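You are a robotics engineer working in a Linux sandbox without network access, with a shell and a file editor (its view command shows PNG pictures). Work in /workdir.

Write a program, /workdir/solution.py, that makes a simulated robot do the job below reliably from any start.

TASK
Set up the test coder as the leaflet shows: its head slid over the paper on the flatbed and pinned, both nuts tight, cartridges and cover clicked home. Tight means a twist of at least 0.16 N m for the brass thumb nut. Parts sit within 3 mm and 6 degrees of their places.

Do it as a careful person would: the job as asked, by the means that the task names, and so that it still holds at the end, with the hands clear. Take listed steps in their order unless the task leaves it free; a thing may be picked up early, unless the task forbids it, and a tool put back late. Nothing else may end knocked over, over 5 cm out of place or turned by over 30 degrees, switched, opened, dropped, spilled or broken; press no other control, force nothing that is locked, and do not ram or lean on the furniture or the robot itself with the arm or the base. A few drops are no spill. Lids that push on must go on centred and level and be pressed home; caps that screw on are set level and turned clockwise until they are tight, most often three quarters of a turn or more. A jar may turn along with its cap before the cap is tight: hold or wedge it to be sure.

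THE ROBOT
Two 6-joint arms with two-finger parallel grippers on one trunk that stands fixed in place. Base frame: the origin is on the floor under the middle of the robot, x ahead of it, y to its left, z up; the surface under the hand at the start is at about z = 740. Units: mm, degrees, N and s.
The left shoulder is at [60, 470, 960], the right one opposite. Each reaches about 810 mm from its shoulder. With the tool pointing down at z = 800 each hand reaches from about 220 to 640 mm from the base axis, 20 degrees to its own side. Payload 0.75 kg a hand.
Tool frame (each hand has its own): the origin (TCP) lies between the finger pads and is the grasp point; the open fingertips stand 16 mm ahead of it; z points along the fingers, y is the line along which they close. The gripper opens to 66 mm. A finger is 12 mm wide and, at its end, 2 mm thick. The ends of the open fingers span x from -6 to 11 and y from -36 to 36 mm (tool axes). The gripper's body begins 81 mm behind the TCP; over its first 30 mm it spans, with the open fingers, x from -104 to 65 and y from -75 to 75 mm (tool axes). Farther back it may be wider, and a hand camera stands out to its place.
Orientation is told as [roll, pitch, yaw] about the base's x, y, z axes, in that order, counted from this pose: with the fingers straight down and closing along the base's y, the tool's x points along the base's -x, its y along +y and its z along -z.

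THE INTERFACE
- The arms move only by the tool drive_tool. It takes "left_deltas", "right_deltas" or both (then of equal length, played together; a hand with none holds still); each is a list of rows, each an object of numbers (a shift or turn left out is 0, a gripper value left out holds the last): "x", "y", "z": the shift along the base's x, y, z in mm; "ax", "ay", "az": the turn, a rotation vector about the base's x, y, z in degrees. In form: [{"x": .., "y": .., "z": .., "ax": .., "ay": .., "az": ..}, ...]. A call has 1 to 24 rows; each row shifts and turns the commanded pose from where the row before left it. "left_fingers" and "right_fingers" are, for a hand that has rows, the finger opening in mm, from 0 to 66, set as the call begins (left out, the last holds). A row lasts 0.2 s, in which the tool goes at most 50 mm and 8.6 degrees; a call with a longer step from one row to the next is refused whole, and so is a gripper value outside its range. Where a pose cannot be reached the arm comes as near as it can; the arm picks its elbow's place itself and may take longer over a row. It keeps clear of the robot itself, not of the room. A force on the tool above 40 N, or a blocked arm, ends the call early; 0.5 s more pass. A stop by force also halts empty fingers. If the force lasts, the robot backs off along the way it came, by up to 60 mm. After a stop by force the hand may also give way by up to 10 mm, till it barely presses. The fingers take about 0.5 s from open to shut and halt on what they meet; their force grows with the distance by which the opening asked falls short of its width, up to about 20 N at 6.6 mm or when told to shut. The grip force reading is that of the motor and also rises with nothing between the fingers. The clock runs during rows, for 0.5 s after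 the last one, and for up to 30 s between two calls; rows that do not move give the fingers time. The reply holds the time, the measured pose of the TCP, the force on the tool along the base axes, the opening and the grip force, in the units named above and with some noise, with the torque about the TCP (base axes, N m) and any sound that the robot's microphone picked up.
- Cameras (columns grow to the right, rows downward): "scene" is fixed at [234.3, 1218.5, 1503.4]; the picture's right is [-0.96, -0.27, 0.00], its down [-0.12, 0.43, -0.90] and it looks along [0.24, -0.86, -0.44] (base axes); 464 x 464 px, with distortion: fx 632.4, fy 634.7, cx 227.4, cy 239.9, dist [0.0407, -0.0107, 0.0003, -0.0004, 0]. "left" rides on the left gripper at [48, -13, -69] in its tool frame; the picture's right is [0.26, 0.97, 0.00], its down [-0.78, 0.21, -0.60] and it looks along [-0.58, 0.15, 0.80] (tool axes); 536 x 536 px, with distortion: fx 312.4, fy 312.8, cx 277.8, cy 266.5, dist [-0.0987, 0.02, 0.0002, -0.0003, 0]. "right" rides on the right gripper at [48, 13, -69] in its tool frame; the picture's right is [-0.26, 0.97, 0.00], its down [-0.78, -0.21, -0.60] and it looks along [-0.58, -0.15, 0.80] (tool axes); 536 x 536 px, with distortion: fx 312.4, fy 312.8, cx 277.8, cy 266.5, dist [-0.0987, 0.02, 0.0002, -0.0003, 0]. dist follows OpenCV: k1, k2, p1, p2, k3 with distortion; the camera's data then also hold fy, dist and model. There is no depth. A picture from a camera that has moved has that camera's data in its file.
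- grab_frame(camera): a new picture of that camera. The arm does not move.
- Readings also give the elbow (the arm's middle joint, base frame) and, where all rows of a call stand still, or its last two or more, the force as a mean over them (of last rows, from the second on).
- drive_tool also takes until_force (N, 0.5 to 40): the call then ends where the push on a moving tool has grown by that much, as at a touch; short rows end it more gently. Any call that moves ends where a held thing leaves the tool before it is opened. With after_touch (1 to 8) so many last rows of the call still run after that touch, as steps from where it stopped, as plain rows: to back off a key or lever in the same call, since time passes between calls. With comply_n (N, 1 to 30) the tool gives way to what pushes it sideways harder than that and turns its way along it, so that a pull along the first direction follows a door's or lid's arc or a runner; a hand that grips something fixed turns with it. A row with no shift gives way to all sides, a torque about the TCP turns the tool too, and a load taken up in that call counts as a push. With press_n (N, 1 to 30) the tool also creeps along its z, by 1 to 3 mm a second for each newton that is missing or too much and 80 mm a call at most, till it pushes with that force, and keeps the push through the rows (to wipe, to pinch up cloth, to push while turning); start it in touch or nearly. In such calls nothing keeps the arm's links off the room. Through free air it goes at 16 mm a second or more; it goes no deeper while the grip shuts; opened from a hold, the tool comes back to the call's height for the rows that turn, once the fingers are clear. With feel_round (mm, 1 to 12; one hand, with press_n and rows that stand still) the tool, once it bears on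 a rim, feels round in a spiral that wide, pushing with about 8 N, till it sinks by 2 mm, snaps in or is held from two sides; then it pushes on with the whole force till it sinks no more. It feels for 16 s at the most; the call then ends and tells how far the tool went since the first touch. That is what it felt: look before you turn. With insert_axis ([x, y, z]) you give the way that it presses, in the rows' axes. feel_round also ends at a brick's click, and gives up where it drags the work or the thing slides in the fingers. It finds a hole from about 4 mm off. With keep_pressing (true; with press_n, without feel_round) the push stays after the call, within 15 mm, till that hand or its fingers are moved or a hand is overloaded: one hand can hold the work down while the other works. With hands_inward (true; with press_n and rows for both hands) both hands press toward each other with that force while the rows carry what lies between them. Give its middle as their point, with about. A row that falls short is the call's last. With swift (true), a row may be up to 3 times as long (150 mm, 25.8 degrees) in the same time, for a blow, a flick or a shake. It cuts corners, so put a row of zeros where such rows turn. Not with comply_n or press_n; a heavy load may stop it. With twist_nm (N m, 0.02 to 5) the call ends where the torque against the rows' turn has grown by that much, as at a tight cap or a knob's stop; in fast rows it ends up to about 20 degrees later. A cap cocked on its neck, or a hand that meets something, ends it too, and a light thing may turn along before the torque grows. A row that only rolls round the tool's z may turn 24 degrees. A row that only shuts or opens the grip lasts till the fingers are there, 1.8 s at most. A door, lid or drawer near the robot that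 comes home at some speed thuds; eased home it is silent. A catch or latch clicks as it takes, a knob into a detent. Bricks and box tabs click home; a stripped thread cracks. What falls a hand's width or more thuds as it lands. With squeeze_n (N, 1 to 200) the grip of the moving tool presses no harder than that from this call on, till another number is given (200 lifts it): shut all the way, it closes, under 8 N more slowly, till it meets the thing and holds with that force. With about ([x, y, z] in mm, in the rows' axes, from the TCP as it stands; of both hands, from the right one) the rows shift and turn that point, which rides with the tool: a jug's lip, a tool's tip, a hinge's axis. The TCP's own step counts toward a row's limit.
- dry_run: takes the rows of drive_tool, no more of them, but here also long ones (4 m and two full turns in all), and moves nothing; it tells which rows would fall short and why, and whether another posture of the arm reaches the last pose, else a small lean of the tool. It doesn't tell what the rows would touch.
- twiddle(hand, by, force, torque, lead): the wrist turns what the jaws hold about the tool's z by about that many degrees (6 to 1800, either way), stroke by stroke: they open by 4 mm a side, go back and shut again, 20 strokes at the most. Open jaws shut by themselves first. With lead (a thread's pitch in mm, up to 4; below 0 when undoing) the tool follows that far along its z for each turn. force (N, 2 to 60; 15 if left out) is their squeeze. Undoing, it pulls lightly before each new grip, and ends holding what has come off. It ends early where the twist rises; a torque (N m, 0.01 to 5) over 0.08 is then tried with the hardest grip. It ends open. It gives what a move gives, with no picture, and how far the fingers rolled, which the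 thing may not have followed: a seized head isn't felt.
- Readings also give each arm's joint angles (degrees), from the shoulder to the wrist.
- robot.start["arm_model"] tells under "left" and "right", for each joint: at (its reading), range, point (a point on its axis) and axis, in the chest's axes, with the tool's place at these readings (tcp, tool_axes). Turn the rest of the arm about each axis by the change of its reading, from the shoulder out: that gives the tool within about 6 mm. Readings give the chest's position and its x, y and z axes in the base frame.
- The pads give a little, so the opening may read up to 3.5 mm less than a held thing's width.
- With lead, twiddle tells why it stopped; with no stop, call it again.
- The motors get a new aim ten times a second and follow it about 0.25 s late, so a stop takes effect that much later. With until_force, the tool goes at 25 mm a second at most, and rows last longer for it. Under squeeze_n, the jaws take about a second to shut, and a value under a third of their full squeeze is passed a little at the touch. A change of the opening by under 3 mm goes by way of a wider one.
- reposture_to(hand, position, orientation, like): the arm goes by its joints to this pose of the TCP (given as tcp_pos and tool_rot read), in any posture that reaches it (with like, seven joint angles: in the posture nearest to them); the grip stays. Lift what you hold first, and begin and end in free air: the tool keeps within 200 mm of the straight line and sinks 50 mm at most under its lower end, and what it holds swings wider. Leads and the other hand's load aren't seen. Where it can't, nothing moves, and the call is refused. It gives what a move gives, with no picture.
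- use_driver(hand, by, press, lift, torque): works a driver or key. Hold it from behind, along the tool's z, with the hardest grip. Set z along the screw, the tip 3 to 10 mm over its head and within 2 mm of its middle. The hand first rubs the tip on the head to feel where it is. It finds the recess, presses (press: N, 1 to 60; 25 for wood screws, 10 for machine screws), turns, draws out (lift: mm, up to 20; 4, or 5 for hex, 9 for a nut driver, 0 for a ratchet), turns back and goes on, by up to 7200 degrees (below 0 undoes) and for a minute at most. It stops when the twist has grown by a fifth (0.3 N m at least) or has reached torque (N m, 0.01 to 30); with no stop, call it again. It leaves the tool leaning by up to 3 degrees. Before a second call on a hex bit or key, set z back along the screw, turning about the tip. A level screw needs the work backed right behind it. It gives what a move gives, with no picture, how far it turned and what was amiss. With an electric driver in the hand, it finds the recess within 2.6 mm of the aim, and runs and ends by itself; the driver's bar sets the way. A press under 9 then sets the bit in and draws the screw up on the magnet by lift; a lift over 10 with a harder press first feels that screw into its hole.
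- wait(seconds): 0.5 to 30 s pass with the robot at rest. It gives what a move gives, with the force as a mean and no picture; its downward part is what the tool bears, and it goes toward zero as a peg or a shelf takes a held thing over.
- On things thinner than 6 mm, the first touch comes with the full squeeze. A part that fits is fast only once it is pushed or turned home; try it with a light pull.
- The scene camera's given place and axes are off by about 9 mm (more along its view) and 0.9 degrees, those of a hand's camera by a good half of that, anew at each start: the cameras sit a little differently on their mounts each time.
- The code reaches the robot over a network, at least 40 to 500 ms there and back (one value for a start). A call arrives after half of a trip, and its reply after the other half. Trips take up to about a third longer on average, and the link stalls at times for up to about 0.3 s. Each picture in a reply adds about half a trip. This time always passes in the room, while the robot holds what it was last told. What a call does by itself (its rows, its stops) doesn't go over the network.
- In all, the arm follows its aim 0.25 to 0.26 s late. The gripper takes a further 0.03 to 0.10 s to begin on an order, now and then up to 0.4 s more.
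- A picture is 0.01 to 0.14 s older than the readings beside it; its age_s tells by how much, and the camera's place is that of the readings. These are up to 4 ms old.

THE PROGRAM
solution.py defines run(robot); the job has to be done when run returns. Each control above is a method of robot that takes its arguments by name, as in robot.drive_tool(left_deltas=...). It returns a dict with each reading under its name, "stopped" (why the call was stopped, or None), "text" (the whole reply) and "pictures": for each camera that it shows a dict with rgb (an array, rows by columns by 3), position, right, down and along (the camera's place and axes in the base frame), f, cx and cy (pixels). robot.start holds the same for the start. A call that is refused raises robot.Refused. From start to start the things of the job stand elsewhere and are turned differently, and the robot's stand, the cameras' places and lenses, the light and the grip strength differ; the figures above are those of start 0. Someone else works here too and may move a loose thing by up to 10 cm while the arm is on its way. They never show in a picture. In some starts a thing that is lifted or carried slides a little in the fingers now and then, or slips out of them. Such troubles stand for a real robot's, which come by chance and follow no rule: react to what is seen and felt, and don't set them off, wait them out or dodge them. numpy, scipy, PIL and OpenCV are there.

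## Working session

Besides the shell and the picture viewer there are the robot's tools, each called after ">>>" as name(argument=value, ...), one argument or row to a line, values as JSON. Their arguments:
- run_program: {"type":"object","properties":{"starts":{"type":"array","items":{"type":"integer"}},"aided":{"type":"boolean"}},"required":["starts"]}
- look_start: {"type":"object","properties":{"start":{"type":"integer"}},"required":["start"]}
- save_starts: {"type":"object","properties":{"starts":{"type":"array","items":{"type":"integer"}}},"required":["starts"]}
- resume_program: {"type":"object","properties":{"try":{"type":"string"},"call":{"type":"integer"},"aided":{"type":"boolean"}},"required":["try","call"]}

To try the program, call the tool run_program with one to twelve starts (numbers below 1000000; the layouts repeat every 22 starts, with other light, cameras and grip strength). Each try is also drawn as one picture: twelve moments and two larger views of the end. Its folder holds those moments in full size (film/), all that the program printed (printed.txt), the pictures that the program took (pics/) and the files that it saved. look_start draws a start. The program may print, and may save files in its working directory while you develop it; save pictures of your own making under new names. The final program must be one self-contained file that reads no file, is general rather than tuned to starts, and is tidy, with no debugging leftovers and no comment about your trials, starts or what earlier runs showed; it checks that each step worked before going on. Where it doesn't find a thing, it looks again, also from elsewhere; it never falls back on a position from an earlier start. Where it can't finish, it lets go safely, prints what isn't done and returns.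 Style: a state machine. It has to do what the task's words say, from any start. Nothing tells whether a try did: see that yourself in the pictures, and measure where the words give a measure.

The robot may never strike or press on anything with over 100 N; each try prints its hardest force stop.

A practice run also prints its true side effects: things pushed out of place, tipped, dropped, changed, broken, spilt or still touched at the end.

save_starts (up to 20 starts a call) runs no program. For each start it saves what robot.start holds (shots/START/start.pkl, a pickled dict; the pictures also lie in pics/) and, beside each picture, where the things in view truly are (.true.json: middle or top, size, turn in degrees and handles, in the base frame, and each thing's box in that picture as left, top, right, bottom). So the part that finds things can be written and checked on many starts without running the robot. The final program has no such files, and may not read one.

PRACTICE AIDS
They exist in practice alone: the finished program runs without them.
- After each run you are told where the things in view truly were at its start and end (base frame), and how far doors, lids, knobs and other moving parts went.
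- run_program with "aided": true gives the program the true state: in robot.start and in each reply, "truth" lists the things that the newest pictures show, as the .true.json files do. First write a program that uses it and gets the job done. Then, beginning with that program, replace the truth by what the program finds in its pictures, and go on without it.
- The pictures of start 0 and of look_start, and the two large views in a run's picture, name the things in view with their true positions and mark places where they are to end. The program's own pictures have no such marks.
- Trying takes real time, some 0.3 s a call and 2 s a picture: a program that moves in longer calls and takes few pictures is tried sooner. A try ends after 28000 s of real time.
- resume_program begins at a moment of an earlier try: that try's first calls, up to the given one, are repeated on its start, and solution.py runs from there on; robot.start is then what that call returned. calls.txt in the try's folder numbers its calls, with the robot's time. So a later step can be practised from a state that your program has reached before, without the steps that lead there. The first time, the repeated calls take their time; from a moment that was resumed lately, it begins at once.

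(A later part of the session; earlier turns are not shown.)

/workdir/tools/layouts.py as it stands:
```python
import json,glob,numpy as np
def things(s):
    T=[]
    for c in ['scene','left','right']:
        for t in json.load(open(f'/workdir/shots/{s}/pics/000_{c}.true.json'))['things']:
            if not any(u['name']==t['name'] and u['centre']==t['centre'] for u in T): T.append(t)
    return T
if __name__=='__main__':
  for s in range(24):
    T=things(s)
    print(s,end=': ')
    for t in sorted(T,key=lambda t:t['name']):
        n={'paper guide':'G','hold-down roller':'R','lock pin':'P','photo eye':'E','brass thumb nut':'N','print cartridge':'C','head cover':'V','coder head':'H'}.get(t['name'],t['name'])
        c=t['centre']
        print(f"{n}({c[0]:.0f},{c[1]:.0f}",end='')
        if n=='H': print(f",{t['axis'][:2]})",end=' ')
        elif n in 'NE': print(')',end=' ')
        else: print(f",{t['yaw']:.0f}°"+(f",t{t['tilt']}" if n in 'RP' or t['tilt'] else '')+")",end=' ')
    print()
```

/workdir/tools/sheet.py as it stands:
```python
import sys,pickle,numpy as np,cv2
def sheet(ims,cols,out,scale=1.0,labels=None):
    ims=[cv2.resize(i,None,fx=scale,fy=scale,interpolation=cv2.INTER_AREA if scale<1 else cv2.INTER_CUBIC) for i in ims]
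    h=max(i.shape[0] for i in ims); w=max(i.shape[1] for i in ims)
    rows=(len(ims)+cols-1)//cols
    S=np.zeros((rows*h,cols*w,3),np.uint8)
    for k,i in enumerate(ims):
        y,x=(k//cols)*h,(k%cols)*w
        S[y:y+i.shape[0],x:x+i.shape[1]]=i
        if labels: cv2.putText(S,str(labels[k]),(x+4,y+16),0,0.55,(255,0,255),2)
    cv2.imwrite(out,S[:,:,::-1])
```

```bash
cd /workdir; cat src/p9_*.py src/p2_*.py; cat dev/rec.py dev/x_nut.py tools/build.py tools/ed.py
```

```text
from p8_plan import *  # local
# ---------------------------------------------------------------------------------------------
# Finding loose parts: colour tells where to look, and the edges tell what lies there.
# ---------------------------------------------------------------------------------------------

# For each colour, as seen against the table's: the hue, how far it may stray, the least strength.
HUES = {"green": (158, 32, 0.2), "red": (-5, 22, 0.3), "orange": (47, 18, 0.28), "yellow": (86, 24, 0.22),
        "blue": (243, 25, 0.36)}
CELL = 5.0
RESTING = (8, 8, 0.5, 0.4, 0.4, 15)


def ramp(x):
    return np.clip(x + 0.5, 0, 1)


def colour_match(view, pixels, colour):
    """How much the pixels look like this colour, from 0 to 1."""
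    tones = np.log(view.sample(view.tones, pixels[None])[0]) - view.table_tone
    a, b = tones[:, 0] - tones[:, 1], tones[:, 1] - tones[:, 2]
    if colour == "dark":
        unlike_table = np.maximum(ramp((-0.05 - b) / 0.05), ramp((-0.6 - tones.mean(1)) / 0.2))
        return unlike_table * ramp((0.33 - np.hypot(a, b)) / 0.1)
    if colour == "table":
        return ramp((0.06 - np.hypot(a, b)) / 0.03) * ramp((tones.mean(1) + 0.5) / 0.1)
    hue, stray, least = HUES[colour]
    off = np.abs((np.arctan2(b, a) / RAD - hue + 180) % 360 - 180)
    return ramp((np.hypot(a, b) - least) / 0.12) * ramp((stray - off) / 8)


def seen_points(view, X, solids):
    """The indices and pixels of those points that the view shows."""
    pixels = view.project(X)
    index = np.flatnonzero(view.shows(pixels))
    index = index[~hidden(view.eye, X[index], solids)]
    return index, pixels[index]


def table_tone(views, X, solids):
    """The colour that the views mostly show at the points X."""
    pixels = [(view, seen_points(view, X, solids)[1]) for view in views]
    return np.log(np.median(np.vstack([view.sample(view.tones, p[None])[0] for view, p in pixels if len(p)]), 0))


def colour_maps(views, colours, solids, X):
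    """For each colour how much of it the views show at the points X, and how well they are seen."""
    count, sums = np.zeros(len(X)), np.zeros((len(colours), len(X)))
    for view in views:
        index, pixels = seen_points(view, X, solids)
        if len(index):
            weight = (300 / np.linalg.norm(X[index] - view.eye, axis=1)) ** 2
            count[index] += weight
            sums[:, index] += [weight * colour_match(view, pixels, colour) for colour in colours]
    return sums / np.maximum(count, 1e-6), count


def table_extent(views, scene, area):
    """The spans in x and y of the table's top, within the area."""
    xs, ys = (np.arange(low, high, CELL) for low, high in area)
    (bare,), _ = colour_maps(views, ["table"], scene.coder().solids + scene.solids(), grid(xs, ys, [1]))
    bare = cv2.morphologyEx((bare > 0.5).astype(np.uint8).reshape(len(xs), -1), cv2.MORPH_OPEN, np.ones((5, 5)))
    _, labels, stats, _ = cv2.connectedComponentsWithStats(bare)
    large = np.flatnonzero(stats[1:, cv2.CC_STAT_AREA] > 0.3 * stats[1:, cv2.CC_STAT_AREA].max(initial=1)) + 1
    rows, columns = np.nonzero(np.isin(labels, large))
    return np.array([np.percentile(xs[rows], (0.2, 99.8)), np.percentile(ys[columns], (0.2, 99.8))]) if len(rows) else area


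def colour_spots(views, colours, solids, area):
    """For each colour, the places in the area where most views show a spot of it, best first."""
    xs, ys = (np.arange(low, high, CELL) for low, high in area)
    cells = grid(xs, ys, [0])
    on_coder = grow(((ground(cells) > 0) | on_rack(cells)).reshape(len(xs), -1), 1)
    spots = {colour: [] for colour in colours}
    for height, wanted in ((9, colours), (34, [colour for colour in colours if colour in ("yellow", "red", "blue")])):
        X = cells + np.outer(ground(cells) + height, EZ)
        maps, count = colour_maps(views if wanted else [], wanted, solids, X)
        for colour, amount in zip(wanted, maps):
            seen = (count > 0).reshape(on_coder.shape) * (~on_coder if colour == "dark" else 1.0) * 1.0
            size = (8 if colour == "dark" else 6) / CELL
            inner, outer = (cv2.GaussianBlur(amount.reshape(seen.shape) ** 2 * seen, (0, 0), s)
                            / (cv2.GaussianBlur(seen, (0, 0), s) + 0.1) for s in (size, 3 * size))
            peaks = (inner - 0.7 * outer) * seen
            tops = np.flatnonzero((peaks == cv2.dilate(peaks, np.ones((7, 7)))) & (peaks > 0.03))
            spots[colour] += [(peaks.flat[k], X[k]) for k in tops]
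    for colour, found in spots.items():
        spots[colour] = []
        for _, X in sorted(found, key=lambda spot: -spot[0]):
            if all(np.linalg.norm((X - other)[:2]) > 11 for other in spots[colour]):
                spots[colour].append(X)
    return spots


def views_of(views, place, solids, most=4):
    """The nearest views that show this place."""
    X = place + np.array([(0, 0, 0), (12, 0, 4), (-12, 0, 4), (0, 12, 4), (0, -12, 4)])
    merits = [len(seen_points(view, X, solids)[0]) ** 2 / np.linalg.norm(view.eye - place) for view in views]
    return [views[k] for k in np.argsort(merits)[::-1][:most] if merits[k] > 0]


def in_the_way(views, place, radius, solids):
    """Those of the solids that may hide something round the place from one of the views."""
    if not solids:
        return []
    X = np.vstack([np.linspace(place, view.eye, int(np.linalg.norm(place - view.eye) / 15) + 2) for view in views])
    planes, starts = stacked(solids)
    gaps = np.maximum.reduceat(planes[:, :3] @ X.T + planes[:, 3:], starts).min(1)
    return [solid for solid, gap in zip(solids, gaps) if gap < radius + 8]


def cover_of(views, points, colour, solids):
    """How much of these points has the colour, in each view that shows enough of them."""
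    seen = [(view, seen_points(view, points, solids)[1]) for view in views]
    return [np.minimum(1, 1.3 * colour_match(view, pixels, colour)).mean()
            for view, pixels in seen if len(pixels) > 0.4 * len(points)]


def likeness(views, kind, fit, solids):
    """How much the views look as if the fitted part were there, from 0 to 1."""
    coloured = max(cover_of(views, apply(fit.pose, kind.insides[0]), kind.colour, solids), default=0)
    bare = np.mean([np.mean(cover_of(views, apply(fit.pose, points), "table", solids) or 0) for points in kind.insides])
    return fit.share * min(1, 0.5 + coloured / 0.6) * (1 - 0.5 * bare) * fit.expected / (fit.expected + 3)


def fit_resting(views, kind, T, solids, reaches=(6, 4, 3, 2)):
    fit = fit_shape(views, kind.shape, T, RESTING, reaches, pose(apply(T, kind.middle)), solids)
    fit.likeness = likeness(views, kind, fit, solids)
    return fit


def fit_at_spot(views, kind, stance, spot, solids):
    """The best fit of a part in this stance whose body lies about the spot."""
    view, body = views[0], apply(stance, kind.insides[0].mean(0))
    centre = view.on_level(view.project(spot), ground(spot) + body[2])[0] if len(views) == 1 else spot
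    scale = np.linalg.norm(centre - view.eye) / view.focal[0]
    reach = 0.5 * kind.radius + 2
    moves = grid(*[np.arange(-reach, reach, 1.8 * scale)] * 2, [0], [0], [0], [0])
    upright = abs(stance[2, 2]) > 0.9
    span = 1 if kind.is_round and upright else 180 if kind in (GUIDE, NUT, ROLLER) or len(kind.twins) == 2 and upright else 360
    guesses = []
    for heading in np.arange(0, span, 12):
        T = on_table(centre[0], centre[1], heading, ground(spot)) @ shifted(stance, -body * (1, 1, 0))
        trace = Trace(view, kind.shape.at(T), solids)
        if (trace.weight > 0.2).sum() > 8:
            for move, merit in zip(*best_moves(trace, np.eye(4), moves, 1 if span > 1 else 3, int(1.5 * reach / scale), 1.3)):
                guesses.append((merit / np.sqrt(trace.weight.sum()), heading, shifted(T, move[:3])))
    guesses.sort(key=lambda guess: -guess[0])
    unlike = [guess for guess in guesses if abs((guess[1] - guesses[0][1] + 180) % 360 - 180) > span / 3]
    fits = [fit_resting(views, kind, T, solids) for _, _, T in guesses[:2 if unlike else 3] + unlike[:2]]
    return max(fits, key=lambda fit: fit.likeness, default=None)


def find_parts(views, scene, area, least=0.62):
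    """Adds to the scene those of the missing parts that the views show within the area."""
    def is_missing(kind):
        return sum(part.kind is kind for part in scene.parts) < STOCK[kind]

    def is_taken(place):
        return clearance(place[None], scene.solids())[0] < 3

    def accept(fit, kind):
        if is_missing(kind) and not is_taken(apply(fit.pose, kind.middle)):
            scene.parts.append(Part(kind, fit.pose))
            scene.parts[-1].fit = fit  # dev

    coder = scene.coder().solids
    colours = [colour for colour in KEYS if any(kind.colour == colour and is_missing(kind) for kind in STOCK)]
    for colour, spots in colour_spots(views, colours, coder + scene.solids(), area).items():
        doubtful = []
        for stances in (slice(0, 1), slice(1, None)):
            for spot in spots[:10 if stances.start == 0 else 4]:
                kinds = [kind for kind in STOCK if kind.colour == colour and is_missing(kind)]
                near = views_of(views, spot, coder + scene.solids()) if kinds and not is_taken(spot) else []
                if near:
                    solids = in_the_way(near, spot, 70, coder + scene.solids())
                    fits = [(fit_at_spot(near, kind, stance, spot, solids), kind)
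                            for kind in kinds for stance in kind.stances[stances]]
                    fit, kind = max(fits, key=lambda each: each[0].likeness if each[0] else 0, default=(None, None))
                    if fit and fit.likeness > 0.76:
                        accept(fit, kind)
                    elif fit and fit.likeness > least:
                        doubtful.append((fit, kind))
        for fit, kind in sorted(doubtful, key=lambda each: -each[0].likeness):
            accept(fit, kind)
from p1_geometry import *  # local
# ---------------------------------------------------------------------------------------------
# Pictures, and fitting shapes to the edges in them.
# ---------------------------------------------------------------------------------------------


class View:
    """One picture of a hand camera. `pose` is the best estimate of where it was taken from."""

    def __init__(self, picture):
        self.rgb = np.ascontiguousarray(picture["rgb"][:, :, :3])
        self.size = np.array(self.rgb.shape[1::-1])
        self.focal = np.array([picture["f"], picture.get("fy", picture["f"])], float)
        self.centre = np.array([picture["cx"], picture["cy"]], float)
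        self.dist = np.array(picture.get("dist", np.zeros(5)), float)
        axes = np.array([picture["right"], picture["down"], picture["along"]], float).T
        self.told = pose(picture["position"], Rotation.from_matrix(axes).as_matrix())
        self.pose = self.told
        self.tones = cv2.GaussianBlur(self.rgb.astype(np.float32), (0, 0), 0.7) + 25
        self.glare = cv2.erode(np.minimum(1, np.maximum(0, self.tones.min(2) - 255) / 15), np.ones((3, 3)))
        self.blind = np.zeros(self.rgb.shape[:2], bool)

    @property
    def eye(self):
        return self.pose[:3, 3]

    def seen_from(self, T):
        """The same picture, taken to be seen from another pose."""
        view = copy.copy(self)
        view.pose = T
        return view

    def project(self, X):
        """Pixels of the points X; those far outside the field of view come to lie off the picture."""
        Y = (np.asarray(X, float) - self.eye) @ self.pose[:3, :3]
        depth = np.maximum(Y[..., 2], 1e-3)
        x, y = Y[..., 0] / depth, Y[..., 1] / depth
        r2 = np.minimum(x * x + y * y, 3.0)
        k1, k2, p1, p2, k3 = self.dist
        radial = 1 + r2 * (k1 + r2 * (k2 + r2 * k3))
        u = x * radial + 2 * p1 * x * y + p2 * (r2 + 2 * x * x)
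        v = y * radial + p1 * (r2 + 2 * y * y) + 2 * p2 * x * y
        return np.clip(np.stack([u, v], -1) * self.focal + self.centre, -5000, 5000)

    def rays(self, pixels):
        K = np.array([[self.focal[0], 0, self.centre[0]], [0, self.focal[1], self.centre[1]], [0, 0, 1]])
        flat = cv2.undistortPoints(np.asarray(pixels, float).reshape(-1, 1, 2), K, self.dist)[:, 0]
        return unit(np.c_[flat, np.ones(len(flat))]) @ self.pose[:3, :3].T

    def on_level(self, pixels, z):
        """Where the rays through these pixels meet the level z."""
        rays = self.rays(pixels)
        return self.eye + rays * ((z - self.eye[2]) / np.minimum(rays[:, 2], -1e-3))[:, None]

    def shows(self, pixels, border=3):
        inside = ((pixels > border) & (pixels < self.size - 1 - border)).all(-1)
        cell = np.clip(pixels + 0.5, 0, self.size - 1).astype(int)
        return inside & ~self.blind[cell[..., 1], cell[..., 0]]

    def outline_mask(self, shape):
        """The pixels that the shape covers."""
        mask = np.zeros(self.rgb.shape[:2], np.uint8)
        for corners in shape.corners:
            points = (corners[:, None] + corners).reshape(-1, 3) / 2
            points = points[(points - self.eye) @ self.pose[:3, 2] > 2]
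            if len(points) > 2:
                hull = cv2.convexHull(np.round(self.project(points) * 8).astype(np.int32))
                cv2.fillConvexPoly(mask, hull, 1, shift=3)
        return mask.astype(bool)

    def sample(self, image, pixels):
        pixels = pixels.astype(np.float32)
        return cv2.remap(image, pixels[..., 0], pixels[..., 1], cv2.INTER_LINEAR,
                         borderMode=cv2.BORDER_REPLICATE)


class Trace:
    """The edge points of a placed shape that a view should show."""

    def __init__(self, view, shape, others=()):
        edges = shape.edges
        to_eye = unit(view.eye - edges[:, Shape.PLACE])
        facing_a = (edges[:, Shape.FACE_A] * to_eye).sum(1)
        facing_b = (edges[:, Shape.FACE_B] * to_eye).sum(1)
        outline = (facing_a > 0) != (facing_b > 0)
        weight = np.where(outline, edges[:, Shape.OUTLINE], edges[:, Shape.CREASE])
        weight = weight * (outline | (np.minimum(facing_a, facing_b) > 0.1))
        pixels = view.project(edges[:, Shape.PLACE])
        index = np.flatnonzero((weight > 0) & view.shows(pixels))
        index = index[~hidden(view.eye, edges[index, Shape.PLACE], shape.solids + list(others))]
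        edges, pixels = edges[index], pixels[index]
        places = edges[:, Shape.PLACE]
        along = view.project(places + 0.1 * edges[:, Shape.TANGENT]) - pixels
        across = unit(along)[:, ::-1] * (1, -1)
        outward = ((view.project(places + 0.1 * edges[:, Shape.OUT]) - pixels) * across).sum(1)
        is_patch = (edges[:, Shape.FACE_A] * edges[:, Shape.FACE_B]).sum(1) > 0.999
        self.view, self.index, self.places, self.pixels = view, index, places, pixels
        self.across = across * np.where(outward < 0, -1, 1)[:, None]
        self.outline = outline[index]
        self.key = edges[:, Shape.KEY] * (self.outline | is_patch)[:, None]
        self.weight = weight[index] * np.minimum(1, np.linalg.norm(along, axis=1) * 10 * shape.step / 3)
        self.weight *= 1 - 0.8 * view.glare[pixels[:, 1].astype(int), pixels[:, 0].astype(int)]

    def contrast(self, reach):
        """Strength of the edge that each point stands for, at whole pixels across it."""
        offsets = np.arange(-reach - 1, reach + 2)
        line = self.pixels[:, None] + offsets[:, None] * self.across[:, None]
        side = self.across[:, None, ::-1] * (1.2, -1.2)
        tones = sum(self.view.sample(self.view.tones, line + k * side) for k in (-1, 0, 1)) / 3
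        tones = np.log(tones) if reach > 5 else tones / tones.mean(1, keepdims=True)
        fall = (tones[:, :-2] - tones[:, 2:]) / 2
        keyed = np.maximum((fall * self.key[:, None]).sum(2), 0)
        strength = np.where(self.key.any(1)[:, None], keyed, np.linalg.norm(fall, axis=2))
        return strength * self.view.shows(line[:, 1:-1], 1)

    def search(self, reach, least=0.02):
        """For each point the offset of the likeliest edge within reach, and the trust in it."""
        strength = self.contrast(reach + 1)
        left, mid, right = strength[:, :-2], strength[:, 1:-1], strength[:, 2:]
        peak = (mid >= left) & (mid > right) & (mid > least)
        offsets = np.arange(-reach, reach + 1)
        merit = peak * np.sqrt(np.minimum(mid, 0.3)) * np.exp(-0.5 * (offsets / (0.7 * reach)) ** 2)
        best = merit.argmax(1)
        rows = np.arange(len(best))
        a, b, c = left[rows, best], mid[rows, best], right[rows, best]
        fine = np.clip(0.5 * (a - c) / np.minimum(a - 2 * b + c, -1e-9), -0.5, 0.5)
        return offsets[best] + fine, peak[rows, best] * np.minimum(1, b / (3 * least))

    def slopes(self, frame):
        """How each point moves across its edge when the shape shifts or turns in this frame."""
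        moves = np.stack([self.view.project(self.places + 0.05 * axis) - self.pixels
                          for axis in frame[:3, :3].T], 1) / 0.05
        by_shift = (moves * self.across[:, None]).sum(2)
        return np.c_[by_shift, np.cross(apply(inverse(frame), self.places), by_shift) * RAD]


class Fit:
    """A fitted pose, its covariance, the share of expected edges found and how many were expected."""

    def __init__(self, T, covariance, share, expected):
        self.pose, self.covariance, self.share, self.expected = T, covariance, share, expected


def fit_shape(views, shape, guess, spread, reaches=(8, 5, 3, 2), frame=None, others=(), prior=None):
    """Moves the shape from the guess until its edges lie on those in the views.

    `spread` tells how far it may shift and turn, along the axes and about the origin of `frame`,
    from the pose `prior` (the guess, unless given). A list of shapes gives one for each view.
    """
    shapes = shape if isinstance(shape, list) else [shape] * len(views)
    prior = guess if prior is None else prior
    frame = prior if frame is None else frame
    stiffness = np.diag(1 / np.square(np.asarray(spread, float)))
    offset = to_vector(inverse(frame) @ guess @ inverse(prior) @ frame)
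    T, normal, share, expected = guess, stiffness, 0.0, 0.0
    for reach in reaches:
        traces = [Trace(view, each.at(T), others) for view, each in zip(views, shapes)]
        traces = [t for t in traces if len(t.index)]
        if not traces:
            return Fit(T, np.linalg.inv(stiffness), 0.0, 0.0)
        found = [t.search(reach) for t in traces]
        gaps, trust = (np.concatenate(column) for column in zip(*found))
        weight = np.concatenate([t.weight for t in traces])
        J = np.vstack([t.slopes(pose(apply(frame, offset[:3]), frame[:3, :3])) for t in traces])
        step = np.zeros(6)
        for width in np.geomspace(reach, max(0.6, reach / 4), 5):
            w = weight * trust / (1 + ((gaps - J @ step) / width) ** 2) ** 2 / (1.5 + reach / 4) ** 2
            normal = J.T @ (J * w[:, None]) + stiffness
            step = np.linalg.solve(normal, J.T @ (w * gaps) - stiffness @ offset)
        offset = to_vector(displaced(from_vector(offset), step))
        T = frame @ from_vector(offset) @ inverse(frame) @ prior
        expected = weight.sum()
        share = (weight * trust * np.exp(-0.5 * ((gaps - J @ step) / 1.2) ** 2)).sum() / max(expected, 1e-6)
    return Fit(T, np.linalg.inv(normal), share, expected)


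def best_moves(trace, frame, moves, count, reach=40, blur=2.0):
    """Of many small moves of a shape (rows of shift and turn), those that meet the most edges."""
    keep = np.flatnonzero(trace.weight > 0.2)[::max(1, len(trace.index) // 400)]
    strength = np.minimum(trace.contrast(reach)[keep] / 0.08, 1).astype(np.float32)
    strength = cv2.GaussianBlur(strength, (int(4 * blur) | 1, 1), blur)
    strength = np.pad(strength - strength.mean(1, keepdims=True), ((0, 0), (1, 1)))
    cells = np.rint(moves.astype(np.float32) @ trace.slopes(frame)[keep].T.astype(np.float32))
    cells = np.clip(cells + reach + 1, 0, 2 * reach + 2).astype(np.int32)
    merit = strength[np.arange(len(keep)), cells] @ trace.weight[keep]
    chosen = []
    for k in np.argsort(-merit)[:400]:
        if all(np.abs(cells[k] - cells[j]).mean() > 2 * blur for j in chosen):
            chosen.append(k)
            if len(chosen) == count:
                break
    return moves[chosen], merit[chosen]


def grid(*axes):
    return np.array(list(itertools.product(*axes)), float)
from p12_job import *  # local
# ---- development wrapper (not part of the final program) ----
import pickle, time, traceback
np.set_printoptions(precision=1,suppress=True,linewidth=200)
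class Recorder:
    def __init__(s,robot):
        s._r=robot; s.start=robot.start; s.Refused=robot.Refused; s.log=[('start',{},s._strip(robot.start),0)]; s.notes=[]; s.t0=time.time(); s.views=[]; s.last=robot.start
    def _strip(s,r):
        r=dict(r); r['pictures']={c:{k:v for k,v in p.items() if k!='rgb'} for c,p in r.get('pictures',{}).items()}; return r
    def __getattr__(s,name):
        def call(**k):
            r=getattr(s._r,name)(**k); s.log.append((name,k,s._strip(r),time.time()-s.t0)); s.last=r
            odd=[l for l in r.get('text','').split('\n') if not l.startswith(('left','right','chest','time_s','stops so far'))] if name=='drive_tool' else None
            if odd: say('    REPLY',odd)
            return r
        return call
    def flush(s,keep=0):
        while len(s.views)>keep:
            c,h,v,m,q,x=s.views.pop(0)
            s.done.append(dict(call=c,hand=h,pose=v.pose,opening=v.opening,mount=m,q=q,table_tone=v.table_tone,**{a:getattr(v,a,None) for a in('share','expected','held_fit','target')},**x))
    done=[]
    def save(s):
        s.flush(); pickle.dump((s.log,s.notes,s.done),open('log.pkl','wb'))
REC=None
def say(*a):
    with open('say.txt','a') as f: print('[%d]'%(len(REC.log)-1),*a,file=f)
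_view_of=Hand.view_of
def view_of(s,picture):
    v=_view_of(s,picture)
    p=s.part; REC.flush(24)
    REC.views.append((len(REC.log)-1 if picture is not REC.start['pictures'].get(s.name) else 0,s.name,v,s.calibration.mount,s.q,dict(head_y=s.scene.head_y,held=None if p is None else (p.kind.name,p.pose),parts=[(x.kind.name,x.pose,x.seat is not None) for x in s.scene.parts if x.holder is None],leaflet=s.scene.leaflet)))
    return v
Hand.view_of=view_of
def main(robot): Job(robot).run()
def run(robot):
    global REC
    REC=Recorder(robot)
    try: main(REC)
    except Exception: traceback.print_exc(file=__import__('sys').stdout); say('CRASH',traceback.format_exc())
    finally: REC.save(); print('calls',len(REC.log),'pics',len(REC.done),'real',round(time.time()-REC.t0),'cpu',round(time.process_time()))
def main(robot):
    job=Job(robot); job.steps=GUIDE_SEATS+NUT_SEATS+[ROLLER_SEAT]; job.run()
import sys,glob,re
# usage: build.py [dev files...]  (no args: the final program)
fs=sorted(glob.glob('/workdir/src/p*.py'),key=lambda f:int(re.search(r'/p(\d+)_',f).group(1)))
drop=('# local',) if sys.argv[1:] else ('# local','# dev')
parts=[''.join(l for l in open(f) if not l.rstrip().endswith(drop)).strip('\n') for f in fs+sys.argv[1:]]
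open('/workdir/solution.py','w').write('\n\n\n'.join(parts)+'\n')
compile(open('/workdir/solution.py').read(),'solution.py','exec')
print('built',sum(p.count('\n')+3 for p in parts),'lines')
def sub(f,a,b,n=1):
    f='/workdir/src/'+f if not f.startswith('/') else f
    import glob
    f=glob.glob(f+'*')[0] if not f.endswith('.py') else f
    s=open(f).read(); assert s.count(a)>=1,(f,a); open(f,'w').write(s.replace(a,b) if n==0 else s.replace(a,b,n))
def cut(f,a,b,new):
    """replaces from a up to (not including) b; b=None: to the end"""
    import glob
    f='/workdir/src/'+f if not f.startswith('/') else f
    f=glob.glob(f+'*')[0] if not f.endswith('.py') else f
    s=open(f).read(); i=s.index(a); j=len(s) if b is None else s.index(b,i+1); open(f,'w').write(s[:i]+new+s[j:])
```

```bash
cd /workdir; grep -nE "NUT|STROKE|MORE|FIT|FETCH|REST|TROUBLE" runs/018_start10/say.txt | cut -c1-230 | head -70; cat dev/armlog.py; cat dev/data.py
```

```text
18:[31] FETCH paper guide right cost 2.4 1.3 direct width 22 lean 7 [ -23.  -295.8    7.9]
21:[34] TROUBLE the paper guide is not where it was
29:[36] FETCH paper guide right cost 2.4 1.3 direct width 22 lean 7 [ -87.8 -308.     8. ]
40:[44] FIT paper guide cost 0.8 lean 9 q [  57.    59.8   45.5   -9.4   71.  -120.3]
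51:[58] FETCH paper guide right cost 2.6 1.9 direct width 22 lean 0 [ -54.6 -209.9    8.1]
62:[67] FIT paper guide cost 1.0 lean 1 q [45.6 44.3 76.1 -0.8 61.7 45.6]
74:[81] FETCH thumb nut right cost 1.5 0.4 direct width 26 lean 0 [-143.2 -177.8    8.7]
85:[89] FIT thumb nut cost 0.8 lean 2 q [56.1 60.5 40.4 -3.  79.3 56.5]
90:[97]   NUT on [-0.7 -0.1  6.3] [3.7 4.8 4. ]
91:[99]   STROKE 299 [ 0.  -0.7  5.1] [ 6.2 11.2  5.2] twist 0.02 24.5 None [([395.0, 11.0, 792.0], -16.0)]
92:[105]   STROKE 300 [0.2 1.7 6.4] [-0.8 -0.1  1.6] twist -0.03 24.7 None [([395.0, 11.0, 791.0], 44.0)]
93:[111]   STROKE 301 [-0.2 -0.9  3.6] [-5.3 -7.6  1.3] twist -0.01 24.8 None [([395.0, 11.0, 790.0], 103.0)]
94:[117]   STROKE 300 [ 0.2 -0.1  3.5] [-4.8 -5.4  3.7] twist -0.05 24.7 None [([395.0, 11.0, 789.0], 162.0)]
95:[123]   STROKE 300 [ 0.1 -0.4  0.7] [-6.6 -9.5  1.3] twist -0.01 24.4 None [([395.0, 11.0, 788.0], -138.0)]
96:[129]   STROKE 300 [-0.  -0.7 -2.1] [1.7 3.7 3.6] twist 0.01 24.6 None [([395.0, 11.0, 787.0], -78.0)]
97:[135]   STROKE 301 [ 19.  -10.6   0.5] [ -2.  -11.9   0.5] twist 0.01 0.0 None [([395.0, 11.0, 788.0], 105.0)]
98:[141]   STROKE 301 [ 0.1 -0.6  0.6] [ 2.6 -2.5  9.3] twist -0.00 24.3 None [([395.0, 11.0, 787.0], 132.0)]
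99:[147]   STROKE 300 [-14.   17.2  -1.6] [ 7.5 16.3  2.8] twist -0.07 0.0 None [([395.0, 11.0, 787.0], 142.0)]
100:[153]   STROKE 301 [ 0.   1.5 -2. ] [-0.8  1.   4.6] twist -0.06 24.6 None [([395.0, 11.0, 787.0], -47.0)]
102:[159]   STROKE 102 [ 1.8 -8.  -0.2] [-0.3 -0.9  4.7] twist -0.05 21.9 stopped in row 6 (right hand): the torque grew by the amount asked; the commanded pose is now the measured one [([395.0, 11.0, 786.0], -99.0)]
103:[161]    MORE -43.40789836204665 [ 0.1 -0.9  6.5] twist -0.10 [([395.0, 11.0, 786.0], -99.0)]
104:[163]    MORE -37.75775566345683 [0.9 0.8 7. ] twist -0.15 [([395.0, 11.0, 786.0], -99.0)]
105:[165]    MORE -31.760573287885315 [-17.2 -23.8   2.6] twist -0.14 [([395.0, 11.0, 786.0], -99.0)]
107:[171]   STROKE 94 [  6.9 -17.5  -2.3] [ -7.2 -12.1   0.9] twist -0.03 0.0 stopped in row 6 (right hand): the torque grew by the amount asked; the commanded pose is now the measured one [([395.0, 11.0, 786.0], -99.0)]
108:[173]    MORE -53.61688546995195 [5.3 5.  2.3] twist -0.03 [([395.0, 11.0, 786.0], -99.0)]
109:[175]    MORE -47.461298313966765 [-3.5 -6.2 -0.1] twist -0.01 [([395.0, 11.0, 786.0], -99.0)]
110:[177]    MORE -41.39546708698577 [-10.6 -14.7   1.1] twist -0.05 [([395.0, 11.0, 786.0], -99.0)]
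115:[184] FETCH thumb nut right cost 5.9 1.5 staged width 26 lean 30 [ 227.6 -152.1    8.6]
126:[194] REST cost 2.4 [-121.7 -220.     0.    -0.    -0.  -150. ] lean 30
132:[201] FETCH thumb nut right cost 0.7 0.4 direct width 26 lean 0 [-121.2 -218.6    8.7]
143:[209] FIT thumb nut cost 0.4 lean 2 q [48.  38.6 83.1 -3.2 58.1 49. ]
148:[217]   NUT on [0.7 0.4 6.4] [-0.1 -0.1  3.2]
149:[219]   STROKE 302 [-0.   0.9  5.7] [1.6 2.1 0.3] twist -0.01 24.3 None [([395.0, -111.0, 792.0], -148.0), ([395.0, 11.0, 786.0], -99.0)]
150:[225]   STROKE 302 [0.2 0.2 4.2] [-1.1 -1.6  5.8] twist -0.05 24.5 None [([395.0, -111.0, 791.0], -88.0), ([395.0, 11.0, 786.0], -99.0)]
151:[231]   STROKE 302 [-0.2 -0.8  2.9] [-4.6 -5.1  3.2] twist 0.02 24.8 None [([395.0, -111.0, 790.0], -29.0), ([395.0, 11.0, 786.0], -99.0)]
152:[237]   STROKE 301 [0.2 0.9 1. ] [-1.6 -1.8  3.6] twist -0.00 24.4 None [([395.0, -111.0, 789.0], 32.0), ([395.0, 11.0, 786.0], -99.0)]
153:[243]   STROKE 301 [-0.1 -0.1 -0.6] [-1.6 -2.   2. ] twist 0.01 24.4 None [([395.0, -111.0, 788.0], 92.0), ([395.0, 11.0, 786.0], -99.0)]
154:[249]   STROKE 301 [ 0.3 -0.2 -1.3] [-2.9 -3.9  1.2] twist 0.02 24.3 None [([395.0, -111.0, 787.0], 152.0), ([395.0, 11.0, 786.0], -99.0)]
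155:[255]   STROKE 301 [ 0.3  0.4 -0.7] [-5.2 -6.   0.4] twist -0.02 24.1 None [([395.0, -111.0, 787.0], -148.0), ([395.0, 11.0, 786.0], -99.0)]
157:[261]   STROKE 127 [-3.7 -8.9 -1.4] [-1.9 -2.5  1.6] twist -0.01 21.3 stopped in row 7 (right hand): the torque grew by the amount asked; the commanded pose is now the measured one [([395.0, -111.0, 786.0], 133.0), ([395.0, 11
158:[263]    MORE -20.44204737137337 [-4.7 -4.6  2.8] twist -0.23 [([395.0, -111.0, 786.0], 133.0), ([395.0, 11.0, 786.0], -99.0)]
159:[265]    MORE -13.836450972294255 [-5.9 -5.8  4.8] twist -0.08 [([395.0, -111.0, 786.0], 133.0), ([395.0, 11.0, 786.0], -99.0)]
160:[267]    MORE -8.637637704910091 [-6.3 -7.5  6.5] twist -0.24 [([395.0, -111.0, 786.0], 133.0), ([395.0, 11.0, 786.0], -99.0)]
165:[270] FETCH roller right cost 0.7 0.1 direct width 22 lean 0 [  61.5 -250.2   20. ]
176:[278] FIT roller cost 0.5 lean 1 q [ 55.4  45.   74.3  -1.5  62.2 145.2]
from data import *
def qof(r,h):
    side=1 if h=='right' else -1
    R=Rotation.from_euler('xyz',r[h+'_tool_rot'],degrees=True).as_matrix()
    return solve(pose(r[h+'_tcp_pos'],R@FINGERS_DOWN),side)
def segments(run,h):
    """lists of calls between resets of the command: (call, rows, q_after, q_motor, reply, kwargs)"""
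    log=pickle.load(open(rundir(run)+'/log.pkl','rb'))[0]; segs=[[]]; prev=log[0][2]
    for i,(name,k,r,t) in enumerate(log):
        if name in('start','grab_frame','wait'): continue
        if name!='drive_tool' or r['stopped'] or 'press_n' in k:
            segs.append([]); prev=r; continue
        if h+'_deltas' in k:
            rows=np.array([[x.get(a,0) for a in('x','y','z','ax','ay','az')] for x in k[h+'_deltas']])
            segs[-1].append(dict(call=i,rows=rows,q0=qof(prev,h),q=qof(r,h),qm=np.delete(r[h+'_joint angles'],2),r=r,k=k))
        prev=r
    return segs
def felt(q,r,h):
    side=1 if h=='right' else -1; c=Chain(q,side)
    return c.torques(np.array(r[h+'_contact_force']),c.tool[:3,3])+c.axes@np.array(r[h+'_moment'])
import os; os.environ['OPENBLAS_NUM_THREADS']='1'
import sys,glob,pickle,re,time; sys.path[:0]=['/workdir/src','/workdir/dev','/workdir/tools']
for f in sorted(glob.glob('/workdir/src/p*.py'),key=lambda f:int(re.search(r'/p(\d+)_',f).group(1)))[-1:]: exec('from %s import *'%os.path.basename(f)[:-3])
from sheet import sheet
np.set_printoptions(precision=1,suppress=True,linewidth=200)
def rundir(r): return r if r.startswith('/') else '/workdir/runs/'+r
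def load(run):
    d=rundir(run); log,notes,vs=pickle.load(open(d+'/log.pkl','rb')); views=[]
    files={c:sorted(glob.glob(f'{d}/pics/*_{c}.png'),key=lambda f:int(os.path.basename(f).split('_')[0])) for c in('left','right')}
    for name,k,r,t in log:
        for c,p in r.get('pictures',{}).items():
            if c in files: p['file']=files[c].pop(0) if files[c] else None
    return log,notes,vs
def mkview(log,v):
    p=dict(log[v['call']][2]['pictures'][v['hand']]); p['rgb']=cv2.imread(p['file'])[:,:,::-1]
    w=View(p); w.__dict__.update({k:x for k,x in v.items()}); w.blind=grow(w.seen_from(v['mount']).outline_mask(finger_solids(v['opening'])),4); return w
def truths(log):
    T=[]
    for name,k,r,t in log:
        for x in r.get('truth') or []:
            if not any(u['name']==x['name'] and np.linalg.norm(np.subtract(u['centre'],x['centre']))<3 for u in T): T.append(x)
    return T
def survey(run):
    log,notes,vs=load(run); views=[]; lf=None
    for hand,base,mount,cams,leaf in notes:
        lf=leaf
        for v,c in zip([v for v in vs if v['hand']==hand],cams): views.append(mkview(log,{**v,'pose':c,'mount':mount}))
    T=truths(log); H=[t for t in T if t['name']=='coder head'][0]['centre']; M=np.array([H[0]-74,H[1]-147,740.])
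    sc=Scene(); sc.leaflet=lf
    return views,sc,[{**t,'p':np.array(t['centre'])-M} for t in T if t['name'] not in('coder head','leaflet')],M
def show(im): return (255*(im/255.)**.75).astype(np.uint8)
def crop(view,X,mm=45,size=150,shape=None,others=(),col=(0,255,0)):
    c=view.project(np.asarray(X,float)); r=mm*view.focal[0]/((X-view.eye)@view.pose[:3,2]); s=size/(2*r)
    A=np.array([[-s,0,size/2+s*c[0]],[0,-s,size/2+s*c[1]]]); im=cv2.warpAffine(show(view.rgb),A,(size,size),flags=cv2.INTER_CUBIC)
    if shape is not None:
        t=Trace(view,shape,others)
        if len(t.index):
            g,tr=t.search(2)
            for p,a,b in zip(t.pixels@A[:,:2].T+A[:,2],g,tr): cv2.circle(im,tuple(np.round(p*16).astype(int)),12,col if b>0 and abs(a)<1.2 else (255,0,255),-1,cv2.LINE_AA,4)
    return im
SURVEYS=sorted(glob.glob('/workdir/runs/01[01]_*'))
NAMES={'paper guide':GUIDE,'hold-down roller':ROLLER,'lock pin':PIN,'photo eye':EYE,'brass thumb nut':NUT,'print cartridge':BLUE,'head cover':COVER}
def from_truth(t,views=None):
    k=NAMES.get(t['name']); c=t['p']
    if k is None: return None
    if k is ROLLER: return Part(k,ROLLER_IN_RACK)
    if k is BLUE and views:
        X=c+(0,0,30); cols=[v.sample(v.tones,v.project(X[None])[None])[0,0] for v in views if v.shows(v.project(X))]
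        if cols:
            r,g,b=np.log(np.median(cols,0)); k=RED if r-g>.25 else BLUE if b-r>.25 else BLACK
    return Part(k,on_table(c[0],c[1],t['yaw']+(-90 if k in(PIN,COVER) else 90))@k.stances[0])
def tone(views,sc,M):
    cells=grid(np.arange(280,700,15),np.arange(-560,560,15),[741])-M; sol=sc.coder().solids+sc.solids()
    for h in('left','right'):
        S=[v.sample(v.tones,seen_points(v,cells,sol)[1][None])[0] for v in views if v.hand==h and len(seen_points(v,cells,sol)[0])]
        for v in views:
            if v.hand==h: v.table_tone=np.log(np.median(np.vstack(S),0))
```

```bash
cd /workdir; grep -nE "FIT|FETCH|REST|TROUBLE|held|shut|STATE" runs/018_start11/say.txt | cut -c1-200 | head -50; cat tools/t_plan.py; cat dev/lay.py; cat tools/fake.py
```

```text
1:[0] STATE survey cpu 1
16:[30] STATE choose cpu 35
17:[30] STATE fetch cpu 35
18:[30] FETCH paper guide right cost 3.1 1.5 direct width 22 lean 15 [  36.6 -385.6    8.3]
24:[36]   shut 21.0 of 22
25:[38]    held 0.68 110 [-0.6 -0.1 -2.4  0.5 -0.2  0.2] foot [-0.8 -0.2 -0.7]
27:[38] STATE carry cpu 36
28:[38] TROUBLE nowhere to set the paper guide down
29:[38] STATE recover cpu 37
30:[39] STATE carry cpu 37
31:[39] TROUBLE nowhere to set the paper guide down
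32:[39] STATE recover cpu 39
33:[40] STATE carry cpu 39
34:[40] TROUBLE nowhere to set the paper guide down
35:[40] STATE recover cpu 40
36:[41] STATE carry cpu 40
37:[41] TROUBLE nowhere to set the paper guide down
38:[41] STATE recover cpu 41
39:[42] STATE carry cpu 41
40:[42] TROUBLE nowhere to set the paper guide down
# runs the planner through a whole job with ideal hands
import sys; sys.path.insert(0,'/workdir/dev')
from lay import *
import p12_job,p11_handling
p12_job.time=time
def pick(s,part,move):
    s.travel(s.joints(shifted(move.tool,move.way)),move.opening); s.part,s.width,part.holder=part,move.grasp.width,s; part.pose=inverse(move.grasp.pose); s.opening=s.width; return True
def set_down(s,move):
    s.travel(s.joints(s.over(move.place,30))); p=s.part; s.part=None; p.pose,p.holder=move.place,None; p.restings+=1; s.q=s.joints(raised(move.tool,45))
def fit(s,seat,move):
    s.travel(s.joints(s.over(move.place,seat.lead+15))); p=s.part; s.part=None; p.pose,p.holder=move.place,None; s.q=s.joints(raised(move.tool,45))
def slide(s,move,target):
    s.travel(s.joints(shifted(move.tool,move.way)),move.opening); s.q=s.joints(shifted(move.tool,move.way+(target-s.scene.head_y)*EY)); s.scene.head_y=target
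def swing(s,stops,speed=1,fingers=None):
    s.q=stops[-1]; s.opening=fingers or s.opening; return True
def search(s): print('   missing',s.steps.pop(0).kind.name); return s.choose
Handler.pick,Handler.set_down,Handler.fit,Handler.slide_head,Handler.swing,Handler.withdraw=pick,set_down,fit,slide,swing,lambda s:None
Job.search=search
V='-v' in sys.argv
def short(*a):
    if V and a[0]!='STATE': print(*a)
    elif a[0]=='FETCH': print(' |',a[1].split()[0 if 'cart' in a[1] else -1][:3],a[2][0].upper(),a[3].split()[-1],end='')
    elif a[0]=='FIT': print(' fit',a[2][5:],end='')
    elif a[0]=='SLIDE': print(' | slide',a[1][0].upper(),a[2][5:],a[6],end='')
    elif a[0]=='TROUBLE': print(' !!',a[1],end='')
p12_job.say=short
if __name__=='__main__':
  for s in [int(a) for a in sys.argv[1:] if a!='-v']:
    sc,hands,M=layout(s); t=time.time(); job=Job(hands[0].robot); job.scene=sc; sc.is_found=True
    for h in job.hands: h.scene=sc; h.calibration.place(pose(-M))
    job.survey=job.choose; print(s,M[:2],end=''); job.run(); print(' t=%.0f'%(time.time()-t),flush=True)
from data import *
from layouts import things
LF=[(285,337,-7.5),(243,307,-18),(285,283,6),(249,380,-4.5),(288,313,-6),(294,313,-10.5),(321,307,0),(303,390,-9),(237,294,6),(312,277,-6),(315,284,-3),(252,377,4.5),(276,397,-19.5),(273,360,-18),(243,386,-1.5),(186,390,1.5),(243,404,6),(276,353,-16.5),(267,360,-9),(255,263,0),(195,297,-1.5),(255,374,1.5)]
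EXTRA={16:[('paper guide',248,212,-2)],18:[('lock pin',668,297,-37)]}
def layout(s):
    T=things(s)+[dict(name=n,centre=[x,y,750],yaw=a) for n,x,y,a in EXTRA.get(s,[])]; H=[t for t in T if t['name']=='coder head'][0]['centre']; M=np.array([H[0]-74,H[1]-147,740.])
    sc=Scene(); sc.leaflet=on_table(*LF[s%22]); sc.parts=[p for p in (from_truth({**t,'p':t['centre']-M}) for t in T) if p]; sc.table=np.array([[-165,325],[-550,650.]])
    for p,k in zip([p for p in sc.parts if p.kind is BLUE],np.roll([BLACK,BLUE,RED],s)): p.kind=k
    rb=type('r',(),dict(start=pickle.load(open(f'/workdir/shots/{s}/start.pkl','rb'))))
    hands=[Hand(rb,h,sc) for h in('left','right')]
    for h in hands: h.calibration.place(pose(-M))
    return sc,hands,M
SEATS=GUIDE_SEATS+NUT_SEATS+[ROLLER_SEAT,PIN_SEAT]+BAY_SEATS+[COVER_SEAT,EYE_SEAT]
# crude stand-in robot: ideal kinematics, repeats the start picture. Only for catching slips in the code.
import os; os.environ['OPENBLAS_NUM_THREADS']='1'
import sys,pickle,runpy,numpy as np
from scipy.spatial.transform import Rotation
S=runpy.run_path('/workdir/solution.py'); g=type('g',(),S)
class Fake:
    Refused=RuntimeError
    def __init__(s,n):
        s.start=pickle.load(open(f'/workdir/shots/{n}/start.pkl','rb')); s.r=dict(s.start)
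        s.aim={}
        for h,side in(('left',-1),('right',1)):
            q=np.delete(s.start[h+'_joint angles'],2); s.aim[h]=g.Chain(q-g.Chain(q,side).sag(),side).tool
    def tool(s,h):
        side=1 if h=='right' else -1; q=g.solve(s.aim[h],side); q=q+g.Chain(q,side).sag(); return q,g.Chain(q,side).tool
    def drive_tool(s,**k):
        for h in s.aim:
            rows=k.get(h+'_deltas',[]); assert len(rows)<=24
            for r in rows:
                d=np.array([r.get(a,0) for a in('x','y','z','ax','ay','az')]); assert np.linalg.norm(d[:3])<=50 and np.linalg.norm(d[3:])<=8.6
                s.aim[h]=g.displaced(s.aim[h],d)
            q,T=s.tool(h); s.r[h+'_tcp_pos']=T[:3,3]; s.r[h+'_tool_rot']=Rotation.from_matrix(T[:3,:3]@g.FINGERS_DOWN).as_euler('xyz',degrees=True); s.r[h+'_joint angles']=np.insert(q,2,0)
            if h+'_fingers' in k: s.r[h+'_gripper_width']=k[h+'_fingers']
        s.r['stopped']=None; s.r['pictures']={}; return dict(s.r)
    def grab_frame(s,camera):
        p=dict(s.start['pictures'][camera]); T=s.tool(camera)[1]@g.MOUNTS[camera]
        p.update(position=T[:3,3],right=T[:3,0],down=T[:3,1],along=T[:3,2]); return dict(pictures={camera:p})
os.chdir('/tmp'); g.run(Fake(int(sys.argv[1])))
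```

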